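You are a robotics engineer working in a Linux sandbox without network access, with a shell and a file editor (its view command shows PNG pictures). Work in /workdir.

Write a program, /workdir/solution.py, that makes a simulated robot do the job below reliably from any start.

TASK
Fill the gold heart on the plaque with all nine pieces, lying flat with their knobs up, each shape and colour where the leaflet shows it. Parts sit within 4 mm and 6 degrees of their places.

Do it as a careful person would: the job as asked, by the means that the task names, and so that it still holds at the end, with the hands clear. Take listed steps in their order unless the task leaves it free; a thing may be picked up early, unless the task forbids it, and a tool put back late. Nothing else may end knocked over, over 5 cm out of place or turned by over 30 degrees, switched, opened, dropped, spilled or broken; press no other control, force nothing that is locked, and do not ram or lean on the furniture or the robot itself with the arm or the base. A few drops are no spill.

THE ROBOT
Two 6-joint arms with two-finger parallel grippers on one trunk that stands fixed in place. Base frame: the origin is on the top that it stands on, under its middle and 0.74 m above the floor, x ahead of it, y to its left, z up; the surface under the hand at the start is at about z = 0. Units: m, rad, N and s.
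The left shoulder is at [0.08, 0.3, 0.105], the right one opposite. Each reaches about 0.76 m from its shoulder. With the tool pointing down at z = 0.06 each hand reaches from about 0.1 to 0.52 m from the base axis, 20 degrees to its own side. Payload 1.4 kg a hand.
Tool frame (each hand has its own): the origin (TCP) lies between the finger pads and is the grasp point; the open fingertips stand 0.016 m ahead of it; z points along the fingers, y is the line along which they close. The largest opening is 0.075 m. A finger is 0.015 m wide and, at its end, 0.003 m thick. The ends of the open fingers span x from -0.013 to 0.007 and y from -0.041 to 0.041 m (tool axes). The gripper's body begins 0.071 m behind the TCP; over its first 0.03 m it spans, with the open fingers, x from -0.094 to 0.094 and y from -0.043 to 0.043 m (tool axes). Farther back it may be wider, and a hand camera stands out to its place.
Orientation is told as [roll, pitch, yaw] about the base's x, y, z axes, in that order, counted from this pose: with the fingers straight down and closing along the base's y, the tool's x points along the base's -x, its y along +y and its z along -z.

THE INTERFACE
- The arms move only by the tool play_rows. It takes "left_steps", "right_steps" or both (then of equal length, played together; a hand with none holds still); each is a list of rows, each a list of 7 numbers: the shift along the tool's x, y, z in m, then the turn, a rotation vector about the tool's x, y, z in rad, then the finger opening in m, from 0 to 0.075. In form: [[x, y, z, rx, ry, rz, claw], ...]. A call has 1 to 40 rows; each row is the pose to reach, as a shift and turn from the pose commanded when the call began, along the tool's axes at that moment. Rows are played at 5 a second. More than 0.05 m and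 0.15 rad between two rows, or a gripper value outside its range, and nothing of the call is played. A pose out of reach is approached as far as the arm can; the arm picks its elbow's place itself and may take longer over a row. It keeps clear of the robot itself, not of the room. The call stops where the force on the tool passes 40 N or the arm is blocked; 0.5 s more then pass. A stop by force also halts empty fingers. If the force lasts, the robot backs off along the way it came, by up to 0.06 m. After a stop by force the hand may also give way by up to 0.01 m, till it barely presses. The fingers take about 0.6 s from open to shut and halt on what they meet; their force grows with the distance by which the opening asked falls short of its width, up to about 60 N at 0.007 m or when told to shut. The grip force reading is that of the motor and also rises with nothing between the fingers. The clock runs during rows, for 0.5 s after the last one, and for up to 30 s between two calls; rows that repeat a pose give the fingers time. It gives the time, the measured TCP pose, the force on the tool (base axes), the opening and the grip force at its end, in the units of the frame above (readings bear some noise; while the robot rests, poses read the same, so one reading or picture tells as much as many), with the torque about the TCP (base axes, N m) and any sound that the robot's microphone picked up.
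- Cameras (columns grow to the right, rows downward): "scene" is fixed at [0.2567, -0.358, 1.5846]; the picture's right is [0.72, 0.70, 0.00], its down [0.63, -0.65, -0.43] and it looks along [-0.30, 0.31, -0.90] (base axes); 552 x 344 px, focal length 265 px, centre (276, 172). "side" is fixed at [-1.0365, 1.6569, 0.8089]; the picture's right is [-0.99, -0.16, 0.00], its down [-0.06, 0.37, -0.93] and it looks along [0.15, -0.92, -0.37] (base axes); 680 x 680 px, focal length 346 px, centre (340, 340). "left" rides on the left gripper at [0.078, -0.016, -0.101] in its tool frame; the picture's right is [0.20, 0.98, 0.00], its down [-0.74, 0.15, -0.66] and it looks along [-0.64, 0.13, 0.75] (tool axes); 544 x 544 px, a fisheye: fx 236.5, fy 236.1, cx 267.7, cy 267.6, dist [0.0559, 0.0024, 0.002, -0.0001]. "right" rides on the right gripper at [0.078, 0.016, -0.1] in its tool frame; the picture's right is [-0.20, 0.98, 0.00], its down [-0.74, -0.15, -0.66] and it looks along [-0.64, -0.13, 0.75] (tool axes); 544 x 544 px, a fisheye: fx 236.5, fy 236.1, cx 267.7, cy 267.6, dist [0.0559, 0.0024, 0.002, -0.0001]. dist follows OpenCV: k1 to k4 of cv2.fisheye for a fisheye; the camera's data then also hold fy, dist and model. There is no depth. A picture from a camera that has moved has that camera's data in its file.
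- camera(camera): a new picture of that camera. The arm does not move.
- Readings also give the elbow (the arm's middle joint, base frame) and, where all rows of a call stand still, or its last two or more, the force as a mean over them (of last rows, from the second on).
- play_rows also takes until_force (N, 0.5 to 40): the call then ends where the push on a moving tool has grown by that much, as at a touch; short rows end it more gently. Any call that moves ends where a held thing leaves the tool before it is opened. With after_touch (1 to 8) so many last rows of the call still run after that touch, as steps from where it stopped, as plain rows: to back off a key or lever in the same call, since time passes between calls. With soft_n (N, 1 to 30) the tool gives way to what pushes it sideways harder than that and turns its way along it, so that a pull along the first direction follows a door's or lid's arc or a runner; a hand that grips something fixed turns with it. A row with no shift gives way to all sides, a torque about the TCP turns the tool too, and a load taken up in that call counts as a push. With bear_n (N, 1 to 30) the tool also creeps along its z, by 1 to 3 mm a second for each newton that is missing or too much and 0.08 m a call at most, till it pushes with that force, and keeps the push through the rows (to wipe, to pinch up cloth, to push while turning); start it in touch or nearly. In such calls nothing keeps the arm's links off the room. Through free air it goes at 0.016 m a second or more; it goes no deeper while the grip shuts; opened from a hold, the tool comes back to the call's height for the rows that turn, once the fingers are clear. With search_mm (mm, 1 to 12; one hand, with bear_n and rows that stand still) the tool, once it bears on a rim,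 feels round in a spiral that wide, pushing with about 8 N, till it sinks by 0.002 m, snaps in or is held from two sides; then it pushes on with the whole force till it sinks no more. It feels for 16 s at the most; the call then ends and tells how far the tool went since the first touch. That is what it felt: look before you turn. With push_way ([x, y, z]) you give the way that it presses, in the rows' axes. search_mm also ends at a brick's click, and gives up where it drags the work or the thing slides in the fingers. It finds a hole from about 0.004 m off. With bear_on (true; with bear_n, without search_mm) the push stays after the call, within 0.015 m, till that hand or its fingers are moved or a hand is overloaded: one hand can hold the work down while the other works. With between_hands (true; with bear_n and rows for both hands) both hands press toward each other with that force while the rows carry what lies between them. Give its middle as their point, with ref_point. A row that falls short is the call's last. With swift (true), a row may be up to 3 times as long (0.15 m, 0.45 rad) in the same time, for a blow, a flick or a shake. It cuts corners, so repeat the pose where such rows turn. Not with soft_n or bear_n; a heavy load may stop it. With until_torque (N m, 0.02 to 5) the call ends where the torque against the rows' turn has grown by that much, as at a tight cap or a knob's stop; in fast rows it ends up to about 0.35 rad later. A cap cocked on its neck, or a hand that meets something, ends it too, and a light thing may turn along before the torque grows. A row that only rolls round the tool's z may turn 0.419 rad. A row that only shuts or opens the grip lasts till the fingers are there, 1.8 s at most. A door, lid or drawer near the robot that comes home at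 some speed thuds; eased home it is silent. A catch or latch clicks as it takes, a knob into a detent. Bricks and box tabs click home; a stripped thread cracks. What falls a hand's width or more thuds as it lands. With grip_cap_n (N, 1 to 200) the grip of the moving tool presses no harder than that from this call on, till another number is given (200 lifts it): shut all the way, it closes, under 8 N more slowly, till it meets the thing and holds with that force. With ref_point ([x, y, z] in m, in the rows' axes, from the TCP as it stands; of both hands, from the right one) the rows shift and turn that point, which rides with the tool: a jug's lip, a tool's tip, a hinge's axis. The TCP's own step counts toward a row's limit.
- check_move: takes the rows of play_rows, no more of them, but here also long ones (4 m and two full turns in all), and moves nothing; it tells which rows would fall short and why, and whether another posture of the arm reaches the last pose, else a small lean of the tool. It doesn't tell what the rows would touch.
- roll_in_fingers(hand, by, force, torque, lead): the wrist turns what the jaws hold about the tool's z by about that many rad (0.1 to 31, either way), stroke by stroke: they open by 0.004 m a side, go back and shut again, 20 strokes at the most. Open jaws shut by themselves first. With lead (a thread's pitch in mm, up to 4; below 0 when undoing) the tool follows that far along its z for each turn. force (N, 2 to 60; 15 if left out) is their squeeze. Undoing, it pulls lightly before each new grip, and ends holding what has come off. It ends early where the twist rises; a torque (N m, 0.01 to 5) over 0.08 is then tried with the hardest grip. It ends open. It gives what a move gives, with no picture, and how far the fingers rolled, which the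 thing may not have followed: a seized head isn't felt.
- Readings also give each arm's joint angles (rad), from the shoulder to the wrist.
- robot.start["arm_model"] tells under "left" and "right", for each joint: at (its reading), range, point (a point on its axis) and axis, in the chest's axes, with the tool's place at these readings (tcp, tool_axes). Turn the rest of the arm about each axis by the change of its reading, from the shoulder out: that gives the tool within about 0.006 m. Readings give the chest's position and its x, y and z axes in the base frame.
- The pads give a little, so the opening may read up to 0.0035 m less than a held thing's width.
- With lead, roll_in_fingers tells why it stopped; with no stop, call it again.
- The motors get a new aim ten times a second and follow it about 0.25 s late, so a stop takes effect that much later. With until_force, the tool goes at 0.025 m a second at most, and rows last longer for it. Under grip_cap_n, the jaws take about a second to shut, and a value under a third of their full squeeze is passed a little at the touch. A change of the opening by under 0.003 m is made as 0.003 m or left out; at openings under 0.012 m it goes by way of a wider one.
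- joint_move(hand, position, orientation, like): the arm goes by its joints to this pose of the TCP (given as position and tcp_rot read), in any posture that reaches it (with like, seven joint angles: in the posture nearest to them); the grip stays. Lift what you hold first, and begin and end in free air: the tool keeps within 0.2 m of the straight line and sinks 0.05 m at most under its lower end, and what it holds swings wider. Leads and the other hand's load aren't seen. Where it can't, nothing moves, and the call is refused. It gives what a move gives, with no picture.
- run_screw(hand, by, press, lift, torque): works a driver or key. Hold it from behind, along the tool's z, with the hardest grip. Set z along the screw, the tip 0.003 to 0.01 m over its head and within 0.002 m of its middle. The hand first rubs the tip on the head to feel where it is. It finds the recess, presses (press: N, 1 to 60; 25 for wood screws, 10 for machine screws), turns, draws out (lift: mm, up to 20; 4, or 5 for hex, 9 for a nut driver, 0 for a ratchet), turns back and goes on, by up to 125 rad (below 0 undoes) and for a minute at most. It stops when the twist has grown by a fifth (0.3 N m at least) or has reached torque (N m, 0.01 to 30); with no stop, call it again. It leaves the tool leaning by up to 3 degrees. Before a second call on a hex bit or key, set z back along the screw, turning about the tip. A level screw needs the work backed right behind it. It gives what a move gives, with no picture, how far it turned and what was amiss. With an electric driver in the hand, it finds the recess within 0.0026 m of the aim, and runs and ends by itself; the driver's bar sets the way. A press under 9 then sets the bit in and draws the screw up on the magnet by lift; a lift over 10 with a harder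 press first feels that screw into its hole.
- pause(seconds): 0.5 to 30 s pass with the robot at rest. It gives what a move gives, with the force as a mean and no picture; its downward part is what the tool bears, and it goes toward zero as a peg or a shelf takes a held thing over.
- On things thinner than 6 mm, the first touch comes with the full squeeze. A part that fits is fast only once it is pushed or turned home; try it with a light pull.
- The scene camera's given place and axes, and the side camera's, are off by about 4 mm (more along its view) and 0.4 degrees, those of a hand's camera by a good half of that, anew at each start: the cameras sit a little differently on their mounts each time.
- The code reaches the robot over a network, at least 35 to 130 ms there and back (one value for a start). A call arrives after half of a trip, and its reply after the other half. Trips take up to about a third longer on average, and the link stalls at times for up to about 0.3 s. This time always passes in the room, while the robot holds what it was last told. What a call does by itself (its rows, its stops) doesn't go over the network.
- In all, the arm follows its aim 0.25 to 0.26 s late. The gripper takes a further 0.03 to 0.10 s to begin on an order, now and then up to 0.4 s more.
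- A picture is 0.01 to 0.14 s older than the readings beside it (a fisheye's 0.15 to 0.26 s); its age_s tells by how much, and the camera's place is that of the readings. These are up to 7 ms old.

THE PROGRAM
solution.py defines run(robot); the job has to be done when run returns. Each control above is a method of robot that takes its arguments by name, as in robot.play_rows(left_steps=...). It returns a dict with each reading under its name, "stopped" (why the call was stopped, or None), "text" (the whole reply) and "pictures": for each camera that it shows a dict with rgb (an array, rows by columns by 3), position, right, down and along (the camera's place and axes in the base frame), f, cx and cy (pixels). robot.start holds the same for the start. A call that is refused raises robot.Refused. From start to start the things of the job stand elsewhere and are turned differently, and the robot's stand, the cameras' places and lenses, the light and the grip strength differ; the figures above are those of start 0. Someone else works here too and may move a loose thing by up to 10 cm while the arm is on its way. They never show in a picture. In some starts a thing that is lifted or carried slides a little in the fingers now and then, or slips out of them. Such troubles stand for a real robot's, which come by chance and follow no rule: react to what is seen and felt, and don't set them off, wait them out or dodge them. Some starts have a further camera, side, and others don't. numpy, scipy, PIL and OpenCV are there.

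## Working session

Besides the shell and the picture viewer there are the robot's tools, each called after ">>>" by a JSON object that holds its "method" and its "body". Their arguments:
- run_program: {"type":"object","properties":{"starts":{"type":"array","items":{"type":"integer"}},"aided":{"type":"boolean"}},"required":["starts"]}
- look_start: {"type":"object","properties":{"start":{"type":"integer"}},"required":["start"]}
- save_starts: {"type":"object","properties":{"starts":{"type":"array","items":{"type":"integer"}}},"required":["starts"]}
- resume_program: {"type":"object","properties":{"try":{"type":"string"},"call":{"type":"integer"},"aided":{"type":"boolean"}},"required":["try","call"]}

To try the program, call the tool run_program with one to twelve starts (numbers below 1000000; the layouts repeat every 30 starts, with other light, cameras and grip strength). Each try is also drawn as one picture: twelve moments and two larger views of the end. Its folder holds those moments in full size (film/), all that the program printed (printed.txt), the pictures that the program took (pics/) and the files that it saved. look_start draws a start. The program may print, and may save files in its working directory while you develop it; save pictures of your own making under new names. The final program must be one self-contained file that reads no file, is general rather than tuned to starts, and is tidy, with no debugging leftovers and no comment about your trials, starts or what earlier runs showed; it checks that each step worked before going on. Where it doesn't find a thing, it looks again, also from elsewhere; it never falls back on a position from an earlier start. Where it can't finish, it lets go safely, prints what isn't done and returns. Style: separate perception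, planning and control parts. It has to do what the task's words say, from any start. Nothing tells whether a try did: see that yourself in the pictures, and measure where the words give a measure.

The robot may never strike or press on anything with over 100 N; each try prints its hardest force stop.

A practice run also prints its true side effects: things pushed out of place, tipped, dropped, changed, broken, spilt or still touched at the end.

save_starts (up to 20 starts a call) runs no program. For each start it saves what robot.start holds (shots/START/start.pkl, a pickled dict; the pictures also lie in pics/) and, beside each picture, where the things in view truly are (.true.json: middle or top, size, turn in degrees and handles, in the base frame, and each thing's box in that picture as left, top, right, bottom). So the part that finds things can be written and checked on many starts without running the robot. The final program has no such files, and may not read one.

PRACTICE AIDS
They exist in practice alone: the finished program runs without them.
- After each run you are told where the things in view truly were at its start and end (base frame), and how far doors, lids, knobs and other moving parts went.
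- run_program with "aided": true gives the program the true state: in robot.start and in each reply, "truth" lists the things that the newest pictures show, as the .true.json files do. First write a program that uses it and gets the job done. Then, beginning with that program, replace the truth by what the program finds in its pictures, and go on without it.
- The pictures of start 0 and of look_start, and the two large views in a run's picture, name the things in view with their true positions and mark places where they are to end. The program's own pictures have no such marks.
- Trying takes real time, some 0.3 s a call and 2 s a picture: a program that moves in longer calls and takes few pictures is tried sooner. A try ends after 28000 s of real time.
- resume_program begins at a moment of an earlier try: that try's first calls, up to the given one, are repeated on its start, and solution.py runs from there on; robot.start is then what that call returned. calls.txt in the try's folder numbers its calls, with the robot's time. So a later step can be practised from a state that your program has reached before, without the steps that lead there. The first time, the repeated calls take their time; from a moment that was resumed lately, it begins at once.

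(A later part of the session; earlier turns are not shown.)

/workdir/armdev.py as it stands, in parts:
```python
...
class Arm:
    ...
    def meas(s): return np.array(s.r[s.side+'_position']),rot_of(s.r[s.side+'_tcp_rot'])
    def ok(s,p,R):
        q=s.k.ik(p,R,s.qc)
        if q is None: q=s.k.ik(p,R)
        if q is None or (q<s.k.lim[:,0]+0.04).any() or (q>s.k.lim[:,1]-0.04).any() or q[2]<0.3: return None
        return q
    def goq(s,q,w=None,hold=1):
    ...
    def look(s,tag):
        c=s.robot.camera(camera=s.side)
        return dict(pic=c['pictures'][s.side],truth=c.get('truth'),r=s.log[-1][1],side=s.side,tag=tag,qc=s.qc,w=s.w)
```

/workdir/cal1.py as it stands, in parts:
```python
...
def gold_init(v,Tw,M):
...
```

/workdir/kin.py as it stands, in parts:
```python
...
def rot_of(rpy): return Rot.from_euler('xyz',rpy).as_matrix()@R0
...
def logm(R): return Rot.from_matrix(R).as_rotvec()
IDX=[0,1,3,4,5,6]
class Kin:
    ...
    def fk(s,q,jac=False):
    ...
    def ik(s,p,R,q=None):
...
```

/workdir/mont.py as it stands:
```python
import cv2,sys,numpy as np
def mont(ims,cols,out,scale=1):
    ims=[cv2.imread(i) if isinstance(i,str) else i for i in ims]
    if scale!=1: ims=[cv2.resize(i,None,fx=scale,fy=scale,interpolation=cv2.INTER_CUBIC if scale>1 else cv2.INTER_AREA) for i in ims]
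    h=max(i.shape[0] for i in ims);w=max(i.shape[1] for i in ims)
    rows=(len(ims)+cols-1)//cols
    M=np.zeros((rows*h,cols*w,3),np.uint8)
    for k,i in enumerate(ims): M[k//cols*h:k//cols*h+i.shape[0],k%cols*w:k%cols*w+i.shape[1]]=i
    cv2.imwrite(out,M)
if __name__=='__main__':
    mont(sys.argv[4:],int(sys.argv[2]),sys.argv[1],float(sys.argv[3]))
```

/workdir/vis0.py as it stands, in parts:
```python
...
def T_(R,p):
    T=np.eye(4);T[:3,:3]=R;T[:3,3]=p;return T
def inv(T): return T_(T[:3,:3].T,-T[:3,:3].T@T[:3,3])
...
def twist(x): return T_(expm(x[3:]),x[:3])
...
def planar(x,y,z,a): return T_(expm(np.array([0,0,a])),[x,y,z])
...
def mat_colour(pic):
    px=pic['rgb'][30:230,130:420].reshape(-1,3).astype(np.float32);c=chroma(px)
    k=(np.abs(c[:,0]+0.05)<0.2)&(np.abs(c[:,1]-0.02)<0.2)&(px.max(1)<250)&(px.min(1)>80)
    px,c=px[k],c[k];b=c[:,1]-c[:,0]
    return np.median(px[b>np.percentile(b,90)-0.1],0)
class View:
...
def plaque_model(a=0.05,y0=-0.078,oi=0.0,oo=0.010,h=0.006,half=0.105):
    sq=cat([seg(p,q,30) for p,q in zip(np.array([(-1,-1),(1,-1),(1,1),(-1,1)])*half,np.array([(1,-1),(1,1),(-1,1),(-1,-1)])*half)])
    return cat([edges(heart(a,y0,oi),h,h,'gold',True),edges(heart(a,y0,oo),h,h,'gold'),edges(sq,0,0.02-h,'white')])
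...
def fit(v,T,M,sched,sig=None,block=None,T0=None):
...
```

```bash
cd /workdir; cat > plot.py <<'E'
import cv2,numpy as np
COL=[(200,0,0),(0,140,0),(0,0,220),(0,150,200),(180,0,180),(150,150,0),(0,0,0)]
def panel(series,title='',w=530,h=330,line=True):
    im=np.full((h,w,3),255,np.uint8)
    X=np.concatenate([s[0] for s in series]);Y=np.concatenate([s[1] for s in series])
    x0,x1,y0,y1=X.min(),X.max()+1e-9,Y.min(),Y.max()+1e-9
    f=lambda x,y:(int(45+(x-x0)/(x1-x0)*(w-55)),int(h-22-(y-y0)/(y1-y0)*(h-45)))
    def ticks(a,b):
        st=10**np.floor(np.log10((b-a)/4));st*=[1,2,2,5,5,5,5,10,10,10][min(9,int((b-a)/4/st)-1)];return np.arange(np.ceil(a/st)*st,b,st)
    for t in ticks(x0,x1): cv2.line(im,f(t,y0),f(t,y1),(225,)*3);cv2.putText(im,f'{t:.4g}',(f(t,y0)[0]-8,h-6),0,0.38,(0,0,0))
    for t in ticks(y0,y1): cv2.line(im,f(x0,t),f(x1,t),(225,)*3);cv2.putText(im,f'{t:.3g}',(2,f(x0,t)[1]+3),0,0.38,(0,0,0))
    for k,(x,y) in enumerate(series):
        P=[f(a,b) for a,b in zip(x,y)]
        if line: cv2.polylines(im,[np.array(P)],False,COL[k%7],1,cv2.LINE_AA)
        for p in P: cv2.circle(im,p,2,COL[k%7],-1)
    cv2.putText(im,title,(50,14),0,0.5,(0,0,0));return im
E
cat > an2.py <<'E'
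import pickle,sys
from vis0 import *
from cal1 import gold_init
from plot import panel
from mont import mont
np.set_printoptions(precision=2,suppress=True,linewidth=200)
out,log,st=pickle.load(open('runs/007_start24/out.pkl','rb'))
k=Kin(st,'left');M=plaque_model(0.048,-0.075,0.0005,0.0116,0.007)
t=[x for x in st['truth'] if x['name']=='heart plaque'][0]
Tw=planar(*t['centre'][:2],0.022,np.radians(t['yaw']))
mat=mat_colour(st['pictures']['left']);mount=twist(np.array([78.3,-16.6,-99.7,-602,-489.9,1301.6])/1000)
rows=[];T=None
for o in out:
    v=View(o['pic'],mat)
    if T is None: T=gold_init(v,Tw,None);T,m=fit(v,T,M,[14,10,6])
    T,m=fit(v,T,M,[10,6,3,2])
    Tt=T_(rot_of(o['r']['left_tcp_rot']),o['r']['left_position'])
    qj=np.array(o['r']['left_joint angles'])[IDX]
    q=k.ik(Tt[:3,3],Tt[:3,:3],qj)
    Tc=v.T@inv(mount);qcam=k.ik(Tc[:3,3],Tc[:3,:3],qj)
    true=Tw@inv(T)@inv(mount);qt=k.ik(true[:3,3],true[:3,:3],q)
    rows.append(dict(tag=o['tag'],qc=o['qc'],q=q,qj=qj,qt=qt,p=Tt[:3,3],pt=true[:3,3],qcam=qcam))
pickle.dump(rows,open('an2.pkl','wb'))
ims=[]
for j in range(6):
    R=[r for r in rows if r['tag'][0]==j];g=lambda key:np.array([r[key][j] for r in R])*1000
    x=g('qc')-g('qc')[0];z=g('qc')[0]
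    ims.append(panel([(x,g('qj')-z),(x,g('q')-z),(x,g('qt')-g('qt')[0]+g('q')[0]-z)],f'j{j+1} blue enc, green pose, red vision'))
n=np.arange(len(rows))
for a in range(3):
    ims.append(panel([(n,np.array([r['pt'][a]-r['p'][a] for r in rows])*1000)],'true-read '+'xyz'[a]))
mont(ims,3,'v/a.png')
print(np.array([r['pt'] for r in rows[-6:]])*1000)
E
python3 an2.py
```

```text
[[364.67  67.44  78.37]
 [364.69  67.44  78.36]
 [364.71  67.46  78.36]
 [364.7   67.48  78.37]
 [364.69  67.49  78.37]
 [364.7   67.47  78.35]]
```

View /workdir/v/a.png

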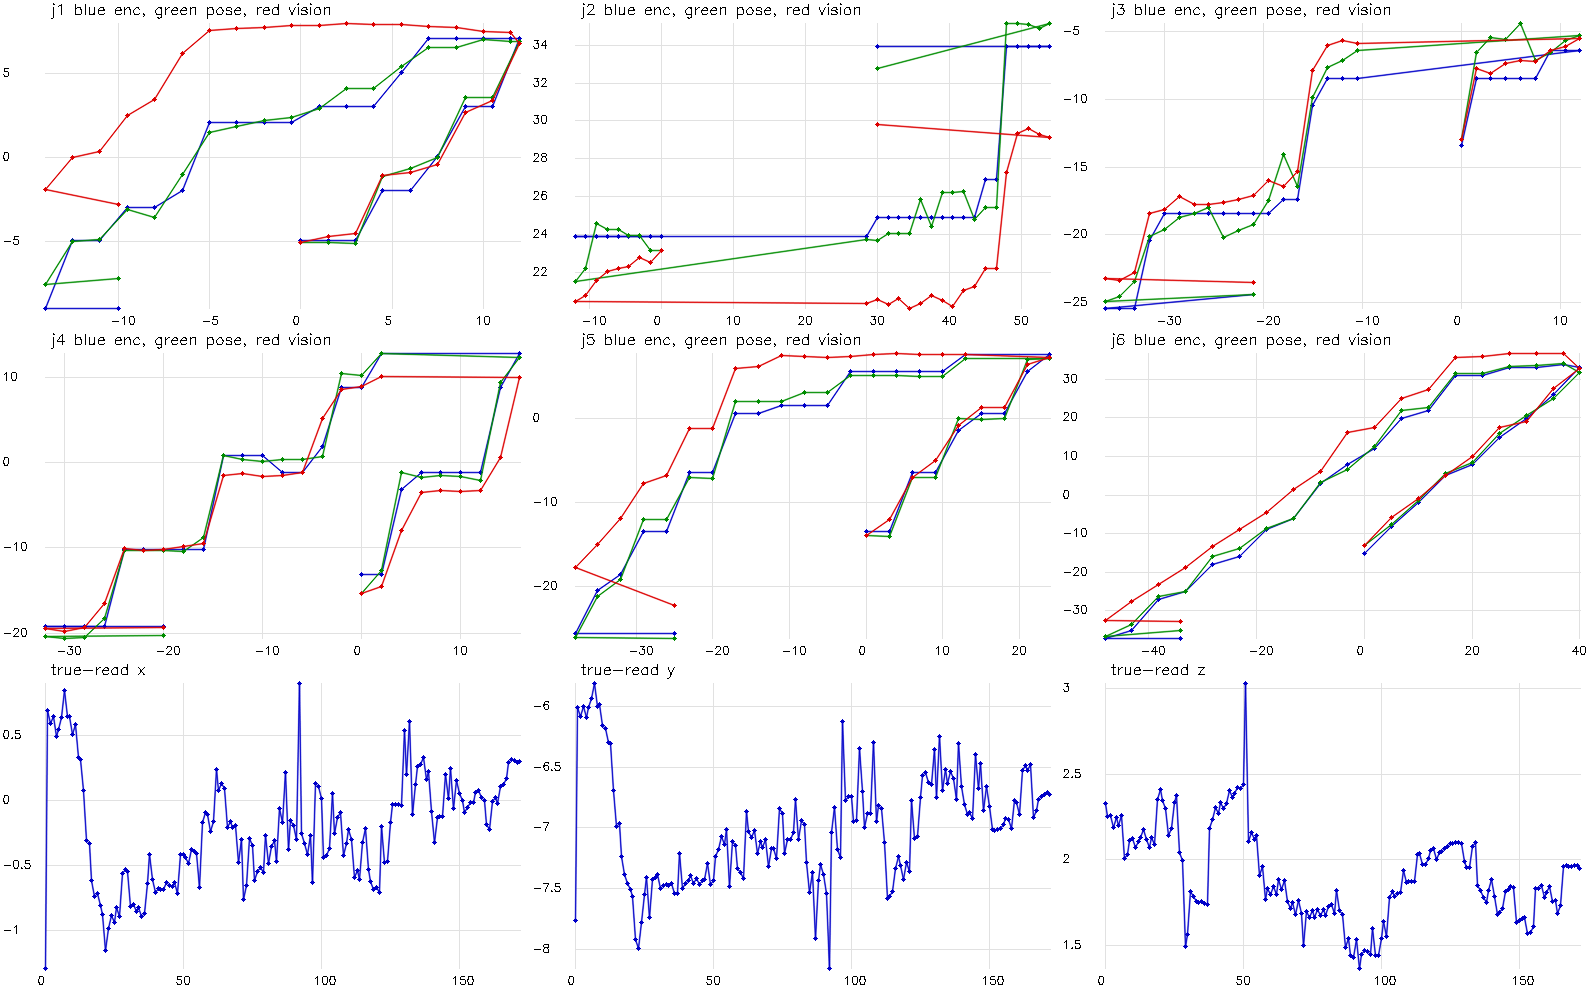

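```bash
cd /workdir; cat > body.py <<'E'
def playq(s,Q):
    P=[s.k.fk(q) for q in Q]
    rows=[[*map(float,s.R.T@(p-s.p)),*map(float,logm(s.R.T@R)),s.w] for p,R in P]
    s.r=s.robot.play_rows(**{s.side+'_steps':rows})
    s.p,s.R=P[-1];s.qc=Q[-1]
    s.log.append((Q[-1],{k:v for k,v in s.r.items() if k not in('truth','pictures','text')}))
def run(robot):
    L=Arm(robot,'left')
    tr={t['name']:t for t in robot.start['truth']}
    pc=np.array(tr['heart plaque']['centre'])
    out=[];rng=np.random.default_rng(0)
    az=np.arctan2(pc[1]-L.base[1],pc[0]-0.06)
    q0=L.ok(np.r_[pc[:2],0.08]+[0.03,-0.02,0],rot_of([0,-0.1,az]))
    L.goq(q0,w=0.013)
    B=np.array([22,-65,-50,45,45,60])/1000
    for var,prof in enumerate([[0.5,1,1,0,0,0],[0.5,1,1,0.66,0.33,0,0,0],[0.5,1,1,0.8,0.6,0.45,0.3,0.2,0.1,0,0,0],[0.7,1.4,1.4,0.7,0,0,0]]):
        for n in range(14):
            q=q0+rng.uniform(-1,1,6)*np.array([3,4,4,5,5,10])/1000
            playq(L,[q+B*a for a in prof]);out.append(L.look((var,0)))
            if var==1:
                qq=q+np.sign(B)*np.array([2,0,8,6,7,7])/1000
                playq(L,[qq+np.array([0,a,0,0,0,0])/1000 for a in(10,20,30,30)]);out.append(L.look((var,1)))
    pickle.dump((out,L.log,robot.start),open('out.pkl','wb'))
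E
cat kin.py armdev.py body.py > solution.py
cat > an2.py <<'E'
import pickle,sys
from vis0 import *
from cal1 import gold_init
np.set_printoptions(precision=2,suppress=True,linewidth=200)
for run in sys.argv[1:]:
  out,log,st=pickle.load(open(run+'/out.pkl','rb'))
  k=Kin(st,'left');M=plaque_model(0.048,-0.075,0.0005,0.0116,0.007)
  t=[x for x in st['truth'] if x['name']=='heart plaque'][0]
  Tw=planar(*t['centre'][:2],0.022,np.radians(t['yaw']))
  mat=mat_colour(st['pictures']['left']);mount=twist(np.array([78.3,-16.6,-99.7,-602,-489.9,1301.6])/1000)
  rows=[];T=None
  for o in out:
    v=View(o['pic'],mat)
    if T is None: T=gold_init(v,Tw,None);T,m=fit(v,T,M,[14,10,6])
    T,m=fit(v,T,M,[14,10,6,3,2])
    Tt=T_(rot_of(o['r']['left_tcp_rot']),o['r']['left_position'])
    qj=np.array(o['r']['left_joint angles'])[IDX]
    q=k.ik(Tt[:3,3],Tt[:3,:3],qj)
    true=Tw@inv(T)@inv(mount);qt=k.ik(true[:3,3],true[:3,:3],q)
    rows.append(dict(tag=o['tag'],qc=o['qc'],q=q,qj=qj,qt=qt,p=Tt[:3,3],pt=true[:3,3],pc=k.fk(o['qc'])[0],true=true))
  for var in range(4):
    R=[r for r in rows if r['tag']==(var,0)][1:];g=lambda key:np.array([r[key] for r in R])*1000
    print(var,'sd true-cmd q',(g('qt')-g('qc')).std(0),'read-cmd',(g('qj')-g('qc')).mean(0),'pos',(g('pt')-g('pc')).std(0),'true-read',(g('pt')-g('p')).std(0))
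  for a,b in zip(rows,rows[1:]):
    if b['tag'][1]==1:
        q=a['qt'].copy();J=k.fk(q,True)[2];dp=b['pt']-a['pt']
        print('dq',(b['qt']-a['qt'])*1000,'dp',dp*1000,'resid',(dp-J[:3,1]*dp[2]/J[2,1])*1000)
E
```

```text
(no output)
```

>>> {"method": "run_program", "body": {"starts": [24,14], "aided": true}}

```text
start 24: the program ran to its end; ended at 150 s after 141 calls; force stops 0; side effects: none; picture: runs/008_start24/film.png
truly, at the start (base frame, m): heart plaque middle [0.339, 0.094, 0.019], turned -90.0 degrees; teal square piece middle [0.267, 0.438, 0.021], turned -80.0 degrees; orange long piece middle [0.346, -0.201, 0.021], turned 153.0 degrees; purple slanted piece middle [0.46, 0.465, 0.021], turned -117.0 degrees; yellow triangle piece middle [0.247, -0.182, 0.021], turned 33.0 degrees; red quarter piece middle [0.511, 0.034, 0.021], turned 62.0 degrees; pink quarter piece middle [0.248, 0.28, 0.021], turned -13.0 degrees; blue quarter piece middle [0.505, 0.296, 0.021], turned 0.0 degrees; green wedge piece middle [0.375, 0.247, 0.021], turned 161.0 degrees; pink wedge piece middle [0.359, -0.087, 0.021], turned 158.0 degrees; heart mosaic project board middle [0.384, 0.094, 0.005], turned -90.0 degrees; cardboard base middle [0.264, 0.586, 0.005], turned 92.0 degrees; heart mosaic leaflet middle [0.676, 0.072, 0.133], turned -91.0 degrees; caddy shell middle [0.412, 0.094, -0.261], turned -90.0 degrees; desk caddy project board middle [0.372, 0.094, -0.28], turned -90.0 degrees
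truly, at the end (base frame, m): heart plaque middle [0.339, 0.094, 0.019], turned -90.0 degrees; teal square piece middle [0.267, 0.438, 0.021], turned -80.0 degrees; orange long piece middle [0.346, -0.201, 0.021], turned 153.0 degrees; purple slanted piece middle [0.46, 0.465, 0.021], turned -117.0 degrees; yellow triangle piece middle [0.247, -0.182, 0.021], turned 33.0 degrees; red quarter piece middle [0.511, 0.034, 0.021], turned 62.0 degrees; pink quarter piece middle [0.248, 0.28, 0.021], turned -13.0 degrees; blue quarter piece middle [0.505, 0.296, 0.021], turned 0.0 degrees; green wedge piece middle [0.375, 0.247, 0.021], turned 161.0 degrees; pink wedge piece middle [0.359, -0.087, 0.021], turned 158.0 degrees; heart mosaic project board middle [0.384, 0.094, 0.005], turned -90.0 degrees; heart mosaic leaflet middle [0.676, 0.072, 0.133], turned -91.0 degrees; caddy shell middle [0.412, 0.094, -0.261], turned -90.0 degrees; desk caddy project board middle [0.372, 0.094, -0.28], turned -90.0 degrees

start 14: the program ran to its end; ended at 152 s after 141 calls; force stops 0; side effects: none; picture: runs/008_start14/film.png
truly, at the start (base frame, m): heart plaque middle [0.339, -0.006, 0.019], turned -90.0 degrees; teal square piece middle [0.291, 0.38, 0.02], turned 67.0 degrees; orange long piece middle [0.509, -0.292, 0.021], turned -101.0 degrees; purple slanted piece middle [0.473, 0.31, 0.021], turned -80.0 degrees; yellow triangle piece middle [0.252, -0.17, 0.021], turned -30.0 degrees; red quarter piece middle [0.421, -0.168, 0.021], turned -120.0 degrees; pink quarter piece middle [0.254, 0.164, 0.021], turned -106.0 degrees; blue quarter piece middle [0.501, 0.094, 0.021], turned -154.0 degrees; green wedge piece middle [0.505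, 0.181, 0.021], turned 69.0 degrees; pink wedge piece middle [0.5, -0.135, 0.021], turned 35.0 degrees; cardboard base middle [0.32, 0.484, 0.005], turned 109.0 degrees; heart mosaic project board middle [0.384, -0.006, 0.005], turned -90.0 degrees; heart mosaic leaflet middle [0.669, -0.006, 0.133], turned -90.0 degrees
truly, at the end (base frame, m): heart plaque middle [0.339, -0.006, 0.019], turned -90.0 degrees; teal square piece middle [0.291, 0.38, 0.02], turned 67.0 degrees; orange long piece middle [0.509, -0.292, 0.021], turned -101.0 degrees; purple slanted piece middle [0.473, 0.31, 0.021], turned -80.0 degrees; yellow triangle piece middle [0.252, -0.17, 0.021], turned -30.0 degrees; red quarter piece middle [0.421, -0.168, 0.021], turned -120.0 degrees; pink quarter piece middle [0.254, 0.164, 0.021], turned -106.0 degrees; blue quarter piece middle [0.501, 0.094, 0.021], turned -154.0 degrees; green wedge piece middle [0.505, 0.181, 0.021], turned 69.0 degrees; pink wedge piece middle [0.5, -0.135, 0.021], turned 35.0 degrees; heart mosaic project board middle [0.384, -0.006, 0.005], turned -90.0 degrees; heart mosaic leaflet middle [0.669, -0.006, 0.133], turned -90.0 degrees; desk caddy project board middle [0.372, -0.006, -0.28], turned -90.0 degrees
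```

```bash
cd /workdir; python3 an2.py runs/008_start24 runs/008_start14
```

```text
0 sd true-cmd q [1.31 2.17 3.82 2.68 2.35 1.96] read-cmd [  3.33 -15.57 -11.09   8.85  12.47   9.44] pos [0.49 0.45 0.85] true-read [0.22 0.13 0.11]
1 sd true-cmd q [1.22 3.78 5.49 3.57 2.43 1.55] read-cmd [  3.73 -16.7  -10.75   8.48  12.18   9.73] pos [0.64 0.52 0.42] true-read [0.15 0.15 0.13]
2 sd true-cmd q [1.51 2.23 3.62 2.65 2.19 1.27] read-cmd [  4.69 -19.48 -12.43   8.38  13.04   9.35] pos [0.36 0.51 0.9 ] true-read [0.15 0.12 0.1 ]
3 sd true-cmd q [1.87 4.37 5.98 3.42 2.56 1.78] read-cmd [  2.63 -11.96  -9.33   7.5   11.83   9.91] pos [0.6  0.74 0.44] true-read [0.16 0.16 0.12]
dq [-0.27 25.67 -0.15 -0.99 -0.57 -0.67] dp [-0.13  0.15 -9.39] resid [ 0.15 -0.07  0.  ]
dq [-0.1  23.8   0.17 -1.18 -0.29 -0.65] dp [-0.13  0.13 -8.81] resid [ 0.12 -0.07  0.  ]
dq [ 0.07 30.23  0.07 -0.3  -0.62 -1.03] dp [ -0.52   0.3  -11.08] resid [-0.14  0.   -0.  ]
dq [-0.07 17.98  3.3  -6.13 -0.67  0.49] dp [ 0.19 -0.29 -7.48] resid [ 0.43 -0.48  0.  ]
dq [ -0.07  13.16  23.39 -20.12  -0.6    1.14] dp [ -1.09   0.71 -10.73] resid [-0.77  0.45  0.  ]
dq [-0.67 28.3  -0.11 -0.13 -1.06 -2.14] dp [ -0.28   0.45 -10.39] resid [0.03 0.2  0.  ]
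dq [-0.11 31.2  -0.31 -2.07 -0.21 -0.46] dp [  0.01   0.03 -11.38] resid [ 0.33 -0.23  0.  ]
dq [ 0.06 34.63 -0.2  -0.28 -0.33 -0.31] dp [ -0.45   0.28 -12.7 ] resid [-0.12  0.01  0.  ]
dq [-0.72 31.16  0.25 -0.62 -2.69 -3.09] dp [ -0.42   0.29 -11.56] resid [-0.1   0.04  0.  ]
dq [-0.01 23.85 -0.38 -0.51 -0.34 -0.3 ] dp [-0.19  0.1  -8.68] resid [ 0.06 -0.1   0.  ]
dq [  3.2   22.99  15.29 -12.86   5.62   2.31] dp [ -1.16   0.41 -12.21] resid [-0.81  0.13  0.  ]
dq [ 0.14 23.1   3.77 -3.89 -0.16 -0.12] dp [-0.34  0.17 -9.46] resid [-0.1  -0.02  0.  ]
dq [ 0.2  34.61 -0.18 -0.65 -0.31 -0.14] dp [ -0.45   0.2  -12.61] resid [-0.09 -0.09  0.  ]
dq [-0.11 23.13  0.27 -1.2  -0.25 -1.21] dp [-0.16  0.19 -8.57] resid [ 0.13 -0.04  0.  ]
0 sd true-cmd q [ 2.43  6.13 12.28  8.46  1.96  2.73] read-cmd [  5.72 -14.48 -14.39  13.29  10.1   13.04] pos [0.97 1.12 2.27] true-read [0.18 0.23 0.55]
1 sd true-cmd q [2.51 5.18 9.21 6.43 1.53 1.45] read-cmd [  5.59 -19.   -11.82  11.38   9.82  11.34] pos [0.68 0.85 1.  ] true-read [0.12 0.14 0.29]
2 sd true-cmd q [1.33 5.49 6.13 3.86 2.08 1.75] read-cmd [  6.47 -21.08  -4.88   8.2    9.37  12.95] pos [0.41 0.74 1.89] true-read [0.16 0.13 0.35]
3 sd true-cmd q [ 3.4   7.5  12.68  6.44  1.84  3.12] read-cmd [  6.18 -20.26   7.45   4.78  10.08  14.29] pos [1.68 1.38 1.76] true-read [0.14 0.16 0.11]
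dq [-0.39 25.26  2.99 -2.76 -1.72 -2.45] dp [ -0.23   0.25 -11.65] resid [-0.04  0.04  0.  ]
dq [-0.33 29.34 -1.58  1.16 -0.47 -0.27] dp [ -0.3    0.46 -12.33] resid [-0.04  0.17  0.  ]
dq [-0.35 27.    1.13 -1.18 -0.73 -1.21] dp [ -0.25   0.42 -11.94] resid [0.01 0.13 0.  ]
dq [   7.17  -97.25  202.66 -150.16   17.12    5.42] dp [-3.3   2.8  -8.66] resid [-3.13  2.61  0.  ]
dq [-0.07 19.38  6.62 -5.49 -0.04 -0.44] dp [ -0.18   0.27 -10.07] resid [0.01 0.05 0.  ]
dq [-0.03 25.3   1.35 -3.15 -0.64 -0.81] dp [ -0.04  -0.04 -11.33] resid [ 0.2  -0.31  0.  ]
dq [-0.3  32.94 -0.7   0.03 -0.61 -0.87] dp [ -0.3    0.44 -14.08] resid [-0.01  0.13  0.  ]
dq [ -0.21  13.51  20.97 -13.89  -0.3   -0.95] dp [ -0.58   0.79 -11.04] resid [-0.41  0.59  0.  ]
dq [-0.2  25.9   5.43 -2.49 -0.19  0.02] dp [ -0.54   0.7  -12.59] resid [-0.36  0.49  0.  ]
dq [-0.37 34.5   0.55 -0.51 -0.98 -3.53] dp [ -0.25   0.53 -15.07] resid [-0.04  0.29  0.  ]
dq [-0.1  25.7   1.11 -1.87 -0.06 -0.19] dp [ -0.12   0.2  -11.41] resid [ 0.1  -0.04  0.  ]
dq [  -6.16  -93.23  202.88 -150.64  -10.13   -4.52] dp [ -1.96   4.12 -10.6 ] resid [-1.78  3.93  0.  ]
dq [-0.43 20.25 16.98 -7.   -0.79 -0.34] dp [ -1.3    1.59 -12.96] resid [-1.09  1.36  0.  ]
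dq [-0.07 28.2   1.06 -2.77  0.01  0.02] dp [ -0.06   0.12 -12.5 ] resid [ 0.22 -0.2   0.  ]
```

```bash
cd /workdir; python3 - <<'E'
s=open('body.py').read()
open('armdev.py','a').write(s[:s.index('def run(')])
E
cat > body.py <<'E'
def run(robot):
    L=Arm(robot,'left')
    rng=np.random.default_rng(0)
    q0=L.ok(np.array([0.37,0.08,0.08]),rot_of([0,-0.1,-0.6]))
    L.goq(q0,w=0.013)
    B=np.array([22,-65,-50,45,45,60])/1000
    np.set_printoptions(precision=1,suppress=True,linewidth=200)
    def rep(tag):
        p,R=L.meas();pc,Rc=L.k.fk(L.qc)
        print(tag,(np.array(L.r['left_joint angles'])[IDX]-L.qc)*1000,(p-pc)*1000,L.r['left_contact_force'],[k for k in L.r if 'reach' in k])
    prof=[0.5,1,1,0.66,0.33,0,0,0]
    for n in range(10):
        playq(L,[q0+B*a for a in prof]);rep('same')
    for n in range(16):
        q=q0+np.array([1,0,0,0,0,0])*0.0005*n
        playq(L,[q+B*a for a in prof]);rep('j1')
    for n in range(16):
        q=q0+np.array([0,0,0,1,0,0])*0.001*n
        playq(L,[q+B*a for a in prof]);rep('j4')
    for n in range(10):
        playq(L,[q0+B*a for a in [0.5,1,1]+list(np.linspace(0.95,0,30))+[0,0]]);rep('slow')
    for n in range(10):
        playq(L,[q0+B*a for a in [1,1,-0.8,-0.8,0.65,0.65,-0.55,-0.55,0.45,0.45,-0.38,-0.38,0.3,0.3,-0.25,-0.25,0.2,0.2,0,0]]);rep('dith')
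E
cat kin.py armdev.py body.py > solution.py
```

```text
(no output)
```

>>> {"method": "run_program", "body": {"starts": [24]}}

```text
start 24: the program crashed; ended at 169 s after 54 calls; force stops 0; side effects: none; picture: runs/009_start24/film.png
truly, at the start (base frame, m): heart plaque middle [0.339, 0.094, 0.019], turned -90.0 degrees; teal square piece middle [0.267, 0.438, 0.021], turned -80.0 degrees; orange long piece middle [0.346, -0.201, 0.021], turned 153.0 degrees; purple slanted piece middle [0.46, 0.465, 0.021], turned -117.0 degrees; yellow triangle piece middle [0.247, -0.182, 0.021], turned 33.0 degrees; red quarter piece middle [0.511, 0.034, 0.021], turned 62.0 degrees; pink quarter piece middle [0.248, 0.28, 0.021], turned -13.0 degrees; blue quarter piece middle [0.505, 0.296, 0.021], turned 0.0 degrees; green wedge piece middle [0.375, 0.247, 0.021], turned 161.0 degrees; pink wedge piece middle [0.359, -0.087, 0.021], turned 158.0 degrees; heart mosaic project board middle [0.384, 0.094, 0.005], turned -90.0 degrees; cardboard base middle [0.264, 0.586, 0.005], turned 92.0 degrees; heart mosaic leaflet middle [0.676, 0.072, 0.133], turned -91.0 degrees; caddy shell middle [0.412, 0.094, -0.261], turned -90.0 degrees; desk caddy project board middle [0.372, 0.094, -0.28], turned -90.0 degrees
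truly, at the end (base frame, m): heart plaque middle [0.339, 0.094, 0.019], turned -90.0 degrees; teal square piece middle [0.267, 0.438, 0.021], turned -80.0 degrees; orange long piece middle [0.346, -0.201, 0.021], turned 153.0 degrees; purple slanted piece middle [0.46, 0.465, 0.021], turned -117.0 degrees; yellow triangle piece middle [0.247, -0.182, 0.021], turned 33.0 degrees; red quarter piece middle [0.511, 0.034, 0.021], turned 62.0 degrees; pink quarter piece middle [0.248, 0.28, 0.021], turned -13.0 degrees; blue quarter piece middle [0.505, 0.296, 0.021], turned 0.0 degrees; green wedge piece middle [0.375, 0.247, 0.021], turned 161.0 degrees; pink wedge piece middle [0.359, -0.087, 0.021], turned 158.0 degrees; heart mosaic project board middle [0.384, 0.094, 0.005], turned -90.0 degrees; heart mosaic leaflet middle [0.676, 0.072, 0.133], turned -91.0 degrees; caddy shell middle [0.412, 0.094, -0.261], turned -90.0 degrees; desk caddy project board middle [0.372, 0.094, -0.28], turned -90.0 degrees
 11.8] [ 1.3 -1.3  9.1] [-0.6, -0.7, 2.5] []
j4 [  4.8 -11.5 -17.6  10.4  14.5   7.8] [ 1.3 -1.4  8.7] [0.0, -0.4, 1.3] []
j4 [  6.8 -11.5 -19.6  11.4  15.5   9.8] [ 1.5 -1.6  8.6] [0.9, 0.6, 1.4] []
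j4 [  8.8 -13.5 -14.6  10.4  14.5  11.8] [ 0.3 -2.   8.5] [0.1, 0.1, 1.1] []
j4 [  6.8 -11.5 -17.6  11.4  14.5   7.8] [ 1.  -1.6  8.7] [0.4, -0.6, 1.3] []
j4 [  6.8 -13.5 -14.6  10.4  14.5  13.8] [ 0.8 -1.5  8.2] [-0.5, -0.6, 1.8] []
j4 [  4.8 -11.5 -14.6  12.4  14.5   7.8] [ 0.3 -0.4  7.6] [-0.7, -0.3, 1.4] []
j4 [  6.8 -11.5 -17.6   9.4  14.5  14.8] [ 1.6 -1.7  8.5] [0.1, -0.7, 1.7] []
j4 [  8.8 -15.5 -12.6   7.4  15.5  13.8] [ 0.7 -1.7  8.7] [-0.5, -0.4, 0.5] []
j4 [  4.8 -11.5 -17.6   9.4  14.5  13.8] [ 2.  -1.1  8.7] [0.2, -0.5, 1.4] []
slow [  4.8 -16.5  -8.6   1.4  12.5   9.8] [ 1.4 -1.4  8.5] [0.4, -1.0, 1.2] []
slow [  6.8 -22.5  -7.6  -1.6  15.5   9.8] [ 1.8 -1.7  9.9] [-0.2, -0.7, 1.3] []
slow [  6.8 -18.5  -7.6   1.4  14.5   9.8] [ 1.  -1.9  8.5] [-0.5, -0.5, 1.5] []
slow [  4.8 -18.5 -14.6   3.4  14.5   9.8] [ 2.6 -1.6 10.1] [-0.9, -0.9, 1.3] []
slow [  6.8 -15.5 -15.6   7.4  14.5  11.8] [ 1.8 -2.5  9.6] [-0.5, -0.3, 1.9] []
slow [  4.8 -11.5 -17.6   7.4  12.5   9.8] [ 1.6 -2.1  8.2] [-0.1, -0.2, 1.2] []
slow [  4.8 -11.5 -14.6   7.4   8.5   7.8] [ 1.2 -2.   8.1] [-1.0, 0.4, 0.7] []
slow [  4.8 -16.5 -10.6   1.4  14.5   9.8] [ 1.3 -1.8  8.7] [-0.3, -0.3, 1.6] []
slow [  4.8 -18.5 -14.6   5.4  12.5   7.8] [ 1.7 -1.6  9.9] [-0.1, -0.1, 0.6] []
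slow [  4.8 -18.5 -10.6   3.4  10.5   9.8] [ 1.5 -1.6  9.2] [-1.0, -0.4, 0.1] []
Traceback (most recent call last):
  File "solution.py", line 95, in run
    playq(L,[q0+B*a for a in [1,1,-0.8,-0.8,0.65,0.65,-0.55,-0.55,0.45,0.45,-0.38,-0.38,0.3,0.3,-0.25,-0.25,0.2,0.2,0,0]]);rep('dith')
    ~~~~~^^^^^^^^^^^^^^^^^^^^^^^^^^^^^^^^^^^^^^^^^^^^^^^^^^^^^^^^^^^^^^^^^^^^^^^^^^^^^^^^^^^^^^^^^^^^^^^^^^^^^^^^^^^^^^^^^
  File "solution.py", line 70, in playq
    s.r=s.robot.play_rows(**{s.side+'_steps':rows})
        ~~~~~~~~~~~~~~~~~^^^^^^^^^^^^^^^^^^^^^^^^^^
Refused: row 3 steps farther than a row can; nothing moved
```

```bash
cd /workdir; cat runs/009_start24/printed.txt
```

```text
same [  3.8 -13.5 -12.6   7.4  12.5   7.8] [ 1.8 -0.6  8.1] [-0.2, 0.3, 1.3] []
same [  4.8 -15.5 -12.6   8.4  14.5   7.8] [ 0.9 -1.1  9.2] [-0.1, 0.2, 1.1] []
same [  4.8 -13.5 -12.6   8.4  14.5  11.8] [ 0.9 -1.   8.5] [-0.3, 0.2, 2.1] []
same [  1.8 -18.5 -10.6   8.4  10.5   6.8] [1.  0.2 9.1] [-1.0, -0.8, 1.5] []
same [  3.8 -11.5 -19.6  14.4  14.5   9.8] [ 1.7 -0.7  9.3] [-1.1, -0.1, 1.2] []
same [  4.8 -16.5 -12.6   8.4  12.5   9.8] [ 0.6 -0.7  9.5] [-0.5, -0.1, 2.0] []
same [  8.8 -13.5 -15.6  10.4  15.5  13.8] [ 0.7 -1.7  9. ] [0.4, -0.4, 1.3] []
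same [  4.8 -13.5 -15.6  10.4  14.5   9.8] [ 1.2 -1.   8.7] [-0.4, -1.0, 2.1] []
same [  4.8 -16.5 -10.6   7.4  12.5   9.8] [ 0.6 -1.2  8.7] [1.0, -0.1, 1.8] []
same [  4.8 -16.5 -10.6   7.4  14.5  13.8] [ 0.8 -0.9  8.7] [-1.0, -0.3, 1.8] []
j1 [  4.8 -16.5 -10.6   7.4  12.5   7.8] [ 0.6 -0.9  8.6] [-0.1, -0.7, 0.7] []
j1 [  6.3 -15.5 -14.6   8.4  12.5   7.8] [ 1.  -1.2  9.2] [0.1, -0.3, 2.2] []
j1 [  3.8 -15.5 -10.6   7.4  12.5   9.8] [ 1.1 -0.7  8.5] [0.1, -0.1, 0.7] []
j1 [  3.3 -13.5 -10.6  12.4  10.5   7.8] [-0.1  0.1  7.1] [-0.6, 1.0, 0.5] []
j1 [  4.8 -13.5 -15.6  10.4  14.5  11.8] [ 1.2 -1.2  8.8] [-0.6, -1.5, 0.7] []
j1 [  4.3 -15.5 -14.6  10.4  12.5   7.8] [ 1.2 -0.7  9. ] [0.4, -1.4, 1.0] []
j1 [  5.8 -15.5 -10.6   7.4  12.5  13.8] [ 1.1 -1.2  8.3] [0.4, -0.9, 2.0] []
j1 [  7.3 -13.5 -12.6  10.4  14.5  11.8] [ 0.1 -0.9  8. ] [0.0, -0.7, 0.7] []
j1 [  4.8 -15.5 -15.6   8.4  12.5   7.8] [ 1.6 -0.7  9.2] [-0.6, -1.2, 0.4] []
j1 [  7.3 -16.5 -10.6   7.4  14.5  14.8] [ 0.2 -1.4  8.9] [-0.5, -0.6, 0.6] []
j1 [  6.8 -13.5 -15.6  10.4  14.5  11.8] [ 0.6 -1.8  9.1] [-0.4, -0.9, 0.9] []
j1 [  5.3 -20.5 -10.6   7.4  10.5   9.8] [ 0.5 -1.5 10. ] [0.2, -0.3, 1.1] []
j1 [  4.8 -15.5 -15.6  12.4  14.5  11.8] [ 0.8 -0.7  9.2] [-0.9, -1.0, 0.5] []
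j1 [  5.3 -16.5 -12.6   7.4  14.5   7.8] [ 1.1 -1.2  9.4] [-0.3, 0.7, 1.6] []
j1 [  4.8 -13.5 -15.6  10.4  14.5   6.8] [ 1.3 -1.3  9.3] [-0.4, -0.4, 0.2] []
j1 [  4.3 -16.5 -10.6   8.4  14.5   7.8] [ 0.7 -0.7  8.9] [0.1, 0.3, 0.3] []
j4 [  3.8 -13.5 -17.6  12.4  12.5   6.8] [ 1.4 -0.7  9.1] [-0.1, -0.9, 1.3] []
j4 [  6.8 -15.5 -15.6  11.4  12.5   9.8] [ 1.  -1.2  9.5] [0.2, -1.0, 1.8] []
j4 [  3.8 -20.5  -5.6   3.4  10.5  13.8] [ 0.5 -0.3  8.6] [0.1, -1.0, 1.5] []
j4 [  4.8 -11.5 -17.6  11.4  14.5  11.8] [ 1.5 -1.2  8.5] [-0.2, -0.7, 1.1] []
j4 [  4.8 -13.5 -14.6   6.4  14.5   7.8] [ 1.5 -1.3  8.5] [0.8, -0.5, 0.9] []
j4 [  4.8 -11.5 -17.6  10.4  14.5  13.8] [ 1.  -1.6  8.7] [-0.7, -0.2, 1.4] []
j4 [  4.8 -15.5 -14.6   6.4  15.5  11.8] [ 1.3 -1.3  9.1] [-0.6, -0.7, 2.5] []
j4 [  4.8 -11.5 -17.6  10.4  14.5   7.8] [ 1.3 -1.4  8.7] [0.0, -0.4, 1.3] []
j4 [  6.8 -11.5 -19.6  11.4  15.5   9.8] [ 1.5 -1.6  8.6] [0.9, 0.6, 1.4] []
j4 [  8.8 -13.5 -14.6  10.4  14.5  11.8] [ 0.3 -2.   8.5] [0.1, 0.1, 1.1] []
j4 [  6.8 -11.5 -17.6  11.4  14.5   7.8] [ 1.  -1.6  8.7] [0.4, -0.6, 1.3] []
j4 [  6.8 -13.5 -14.6  10.4  14.5  13.8] [ 0.8 -1.5  8.2] [-0.5, -0.6, 1.8] []
j4 [  4.8 -11.5 -14.6  12.4  14.5   7.8] [ 0.3 -0.4  7.6] [-0.7, -0.3, 1.4] []
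j4 [  6.8 -11.5 -17.6   9.4  14.5  14.8] [ 1.6 -1.7  8.5] [0.1, -0.7, 1.7] []
j4 [  8.8 -15.5 -12.6   7.4  15.5  13.8] [ 0.7 -1.7  8.7] [-0.5, -0.4, 0.5] []
j4 [  4.8 -11.5 -17.6   9.4  14.5  13.8] [ 2.  -1.1  8.7] [0.2, -0.5, 1.4] []
slow [  4.8 -16.5  -8.6   1.4  12.5   9.8] [ 1.4 -1.4  8.5] [0.4, -1.0, 1.2] []
slow [  6.8 -22.5  -7.6  -1.6  15.5   9.8] [ 1.8 -1.7  9.9] [-0.2, -0.7, 1.3] []
slow [  6.8 -18.5  -7.6   1.4  14.5   9.8] [ 1.  -1.9  8.5] [-0.5, -0.5, 1.5] []
slow [  4.8 -18.5 -14.6   3.4  14.5   9.8] [ 2.6 -1.6 10.1] [-0.9, -0.9, 1.3] []
slow [  6.8 -15.5 -15.6   7.4  14.5  11.8] [ 1.8 -2.5  9.6] [-0.5, -0.3, 1.9] []
slow [  4.8 -11.5 -17.6   7.4  12.5   9.8] [ 1.6 -2.1  8.2] [-0.1, -0.2, 1.2] []
slow [  4.8 -11.5 -14.6   7.4   8.5   7.8] [ 1.2 -2.   8.1] [-1.0, 0.4, 0.7] []
slow [  4.8 -16.5 -10.6   1.4  14.5   9.8] [ 1.3 -1.8  8.7] [-0.3, -0.3, 1.6] []
slow [  4.8 -18.5 -14.6   5.4  12.5   7.8] [ 1.7 -1.6  9.9] [-0.1, -0.1, 0.6] []
slow [  4.8 -18.5 -10.6   3.4  10.5   9.8] [ 1.5 -1.6  9.2] [-1.0, -0.4, 0.1] []
Traceback (most recent call last):
  File "solution.py", line 95, in run
    playq(L,[q0+B*a for a in [1,1,-0.8,-0.8,0.65,0.65,-0.55,-0.55,0.45,0.45,-0.38,-0.38,0.3,0.3,-0.25,-0.25,0.2,0.2,0,0]]);rep('dith')
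    ~~~~~^^^^^^^^^^^^^^^^^^^^^^^^^^^^^^^^^^^^^^^^^^^^^^^^^^^^^^^^^^^^^^^^^^^^^^^^^^^^^^^^^^^^^^^^^^^^^^^^^^^^^^^^^^^^^^^^^
  File "solution.py", line 70, in playq
    s.r=s.robot.play_rows(**{s.side+'_steps':rows})
        ~~~~~~~~~~~~~~~~~^^^^^^^^^^^^^^^^^^^^^^^^^^
Refused: row 3 steps farther than a row can; nothing moved
```

```bash
cd /workdir; cat > an3.py <<'E'
import pickle,sys
from kin import *
np.set_printoptions(precision=0,suppress=True,linewidth=200)
for run in sys.argv[1:]:
  out,log,st=pickle.load(open(run+'/out.pkl','rb'))
  print(out[0]['qc']*1000)
  for o in out:
    if o['tag'][0]==1:
        print(o['tag'],(np.array(o['r']['left_joint angles'])[IDX]-o['qc'])*1000,o['r']['time_s'],[(k,v) for k,v in o['r'].items() if not k.startswith(('left_','right_','chest','time','left joints','stopped'))])
E
python3 an3.py runs/008_start24 runs/008_start14
```

```text
[ 633.  515. 1334. 1183. 1574.    4.]
(1, 0) [  6. -13. -20.  14.  14.   8.] 29.9 []
(1, 1) [  6. -18. -12.   6.   9.   1.] 31.3 []
(1, 0) [  4. -15. -15.  10.  13.   9.] 33.5 []
(1, 1) [  2. -20.  -7.   2.   8.   2.] 35.0 []
(1, 0) [  2. -17. -12.  10.   8.   9.] 37.2 []
(1, 1) [  2. -15.  -4.   4.   4.   2.] 38.6 []
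(1, 0) [  3. -10. -17.  13.  10.   7.] 40.9 []
(1, 1) [  1. -23.  -6.   3.   4.   0.] 42.3 []
(1, 0) [  3. -20.  -5.   2.  14.   7.] 44.8 []
(1, 1) [  3. -20.   2.  -2.   7.   2.] 46.2 []
(1, 0) [  6. -16. -11.   7.  14.  11.] 48.4 []
(1, 1) [  4. -18.  -5.   1.   7.   4.] 49.9 []
(1, 0) [  4. -19. -11.   9.  15.  11.] 52.1 []
(1, 1) [  2. -17.  -5.   2.   8.   4.] 53.5 []
(1, 0) [  3. -19.  -6.   5.  10.  10.] 55.8 []
(1, 1) [  1. -14.  -0.  -1.   7.   3.] 57.2 []
(1, 0) [  5. -16. -11.   7.  18.  11.] 59.4 []
(1, 1) [  3. -13.  -5.   3.   9.   3.] 60.8 []
(1, 0) [  4. -13. -12.   8.  11.  11.] 63.1 []
(1, 1) [  2. -21.  -5.   2.   6.   6.] 64.5 []
(1, 0) [  4. -21.  -6.   6.  11.   7.] 66.7 []
(1, 1) [  2. -18.   2.   0.   6.   0.] 68.2 []
(1, 0) [  3. -12. -20.  15.  13.  12.] 70.4 []
(1, 1) [  3. -19. -10.   6.   8.   5.] 71.8 []
(1, 0) [  2. -24.  -0.   7.   9.  10.] 74.1 []
(1, 1) [  2. -19.   7.   1.   4.   5.] 75.5 []
(1, 0) [  5. -15. -13.  10.  13.  11.] 77.7 []
(1, 1) [  3. -20.  -5.   4.   8.   4.] 79.2 []
[ 814.  866.  748. 1417. 1572.  -10.]
(1, 0) [  2. -22. -15.  16.   9.  12.] 31.0 []
(1, 1) [  2. -27.  -3.   8.   2.   5.] 32.4 []
(1, 0) [  6. -24.   2.   1.  11.  11.] 34.7 []
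(1, 1) [  6. -26.   7.  -3.   6.   4.] 36.1 []
(1, 0) [  5. -24.  -3.   6.   9.  14.] 38.4 []
(1, 1) [  3. -24.   2.   2.   4.   7.] 39.8 []
(1, 0) [  7. -19. -12.  11.  10.  12.] 42.0 []
(1, 1) [  5. -14. -11.   8.   5.   5.] 43.5 []
(1, 0) [  6. -10. -29.  21.   9.  12.] 45.7 []
(1, 1) [  6. -20. -17.  13.   3.   5.] 47.1 []
(1, 0) [  2.  -9. -24.  19.   6.  10.] 49.4 []
(1, 1) [  2. -13. -17.  13.   1.   3.] 50.8 []
(1, 0) [  6. -24.   0.   4.   9.  13.] 53.1 []
(1, 1) [  4. -21.   4.  -0.   4.   6.] 54.5 []
(1, 0) [  6.  -7. -33.  25.  10.  10.] 56.7 []
(1, 1) [  4. -23.  -6.   7.   4.   3.] 58.2 []
(1, 0) [  9. -17. -26.  19.  13.  13.] 60.4 []
(1, 1) [  7. -19. -14.  13.   6.   6.] 61.9 []
(1, 0) [  3. -24. -10.  12.   9.   9.] 64.1 []
(1, 1) [  2. -21.  -2.   6.   4.   1.] 65.5 []
(1, 0) [  4. -23.  -4.   8.  12.  10.] 67.7 []
(1, 1) [  2. -25.  -0.   4.   6.   5.] 69.2 []
(1, 0) [  8. -22.  -4.   6.   9.  12.] 71.4 []
(1, 1) [  6. -12.  -2.   4.   2.   5.] 72.8 []
(1, 0) [ 10. -22.  -6.   7.  12.  13.] 75.1 []
(1, 1) [  8. -26.  12.  -1.   6.   6.] 76.5 []
(1, 0) [  1. -22.  -5.   9.   9.   9.] 78.7 []
(1, 1) [ -1. -22.   1.   2.   4.   4.] 80.3 []
```

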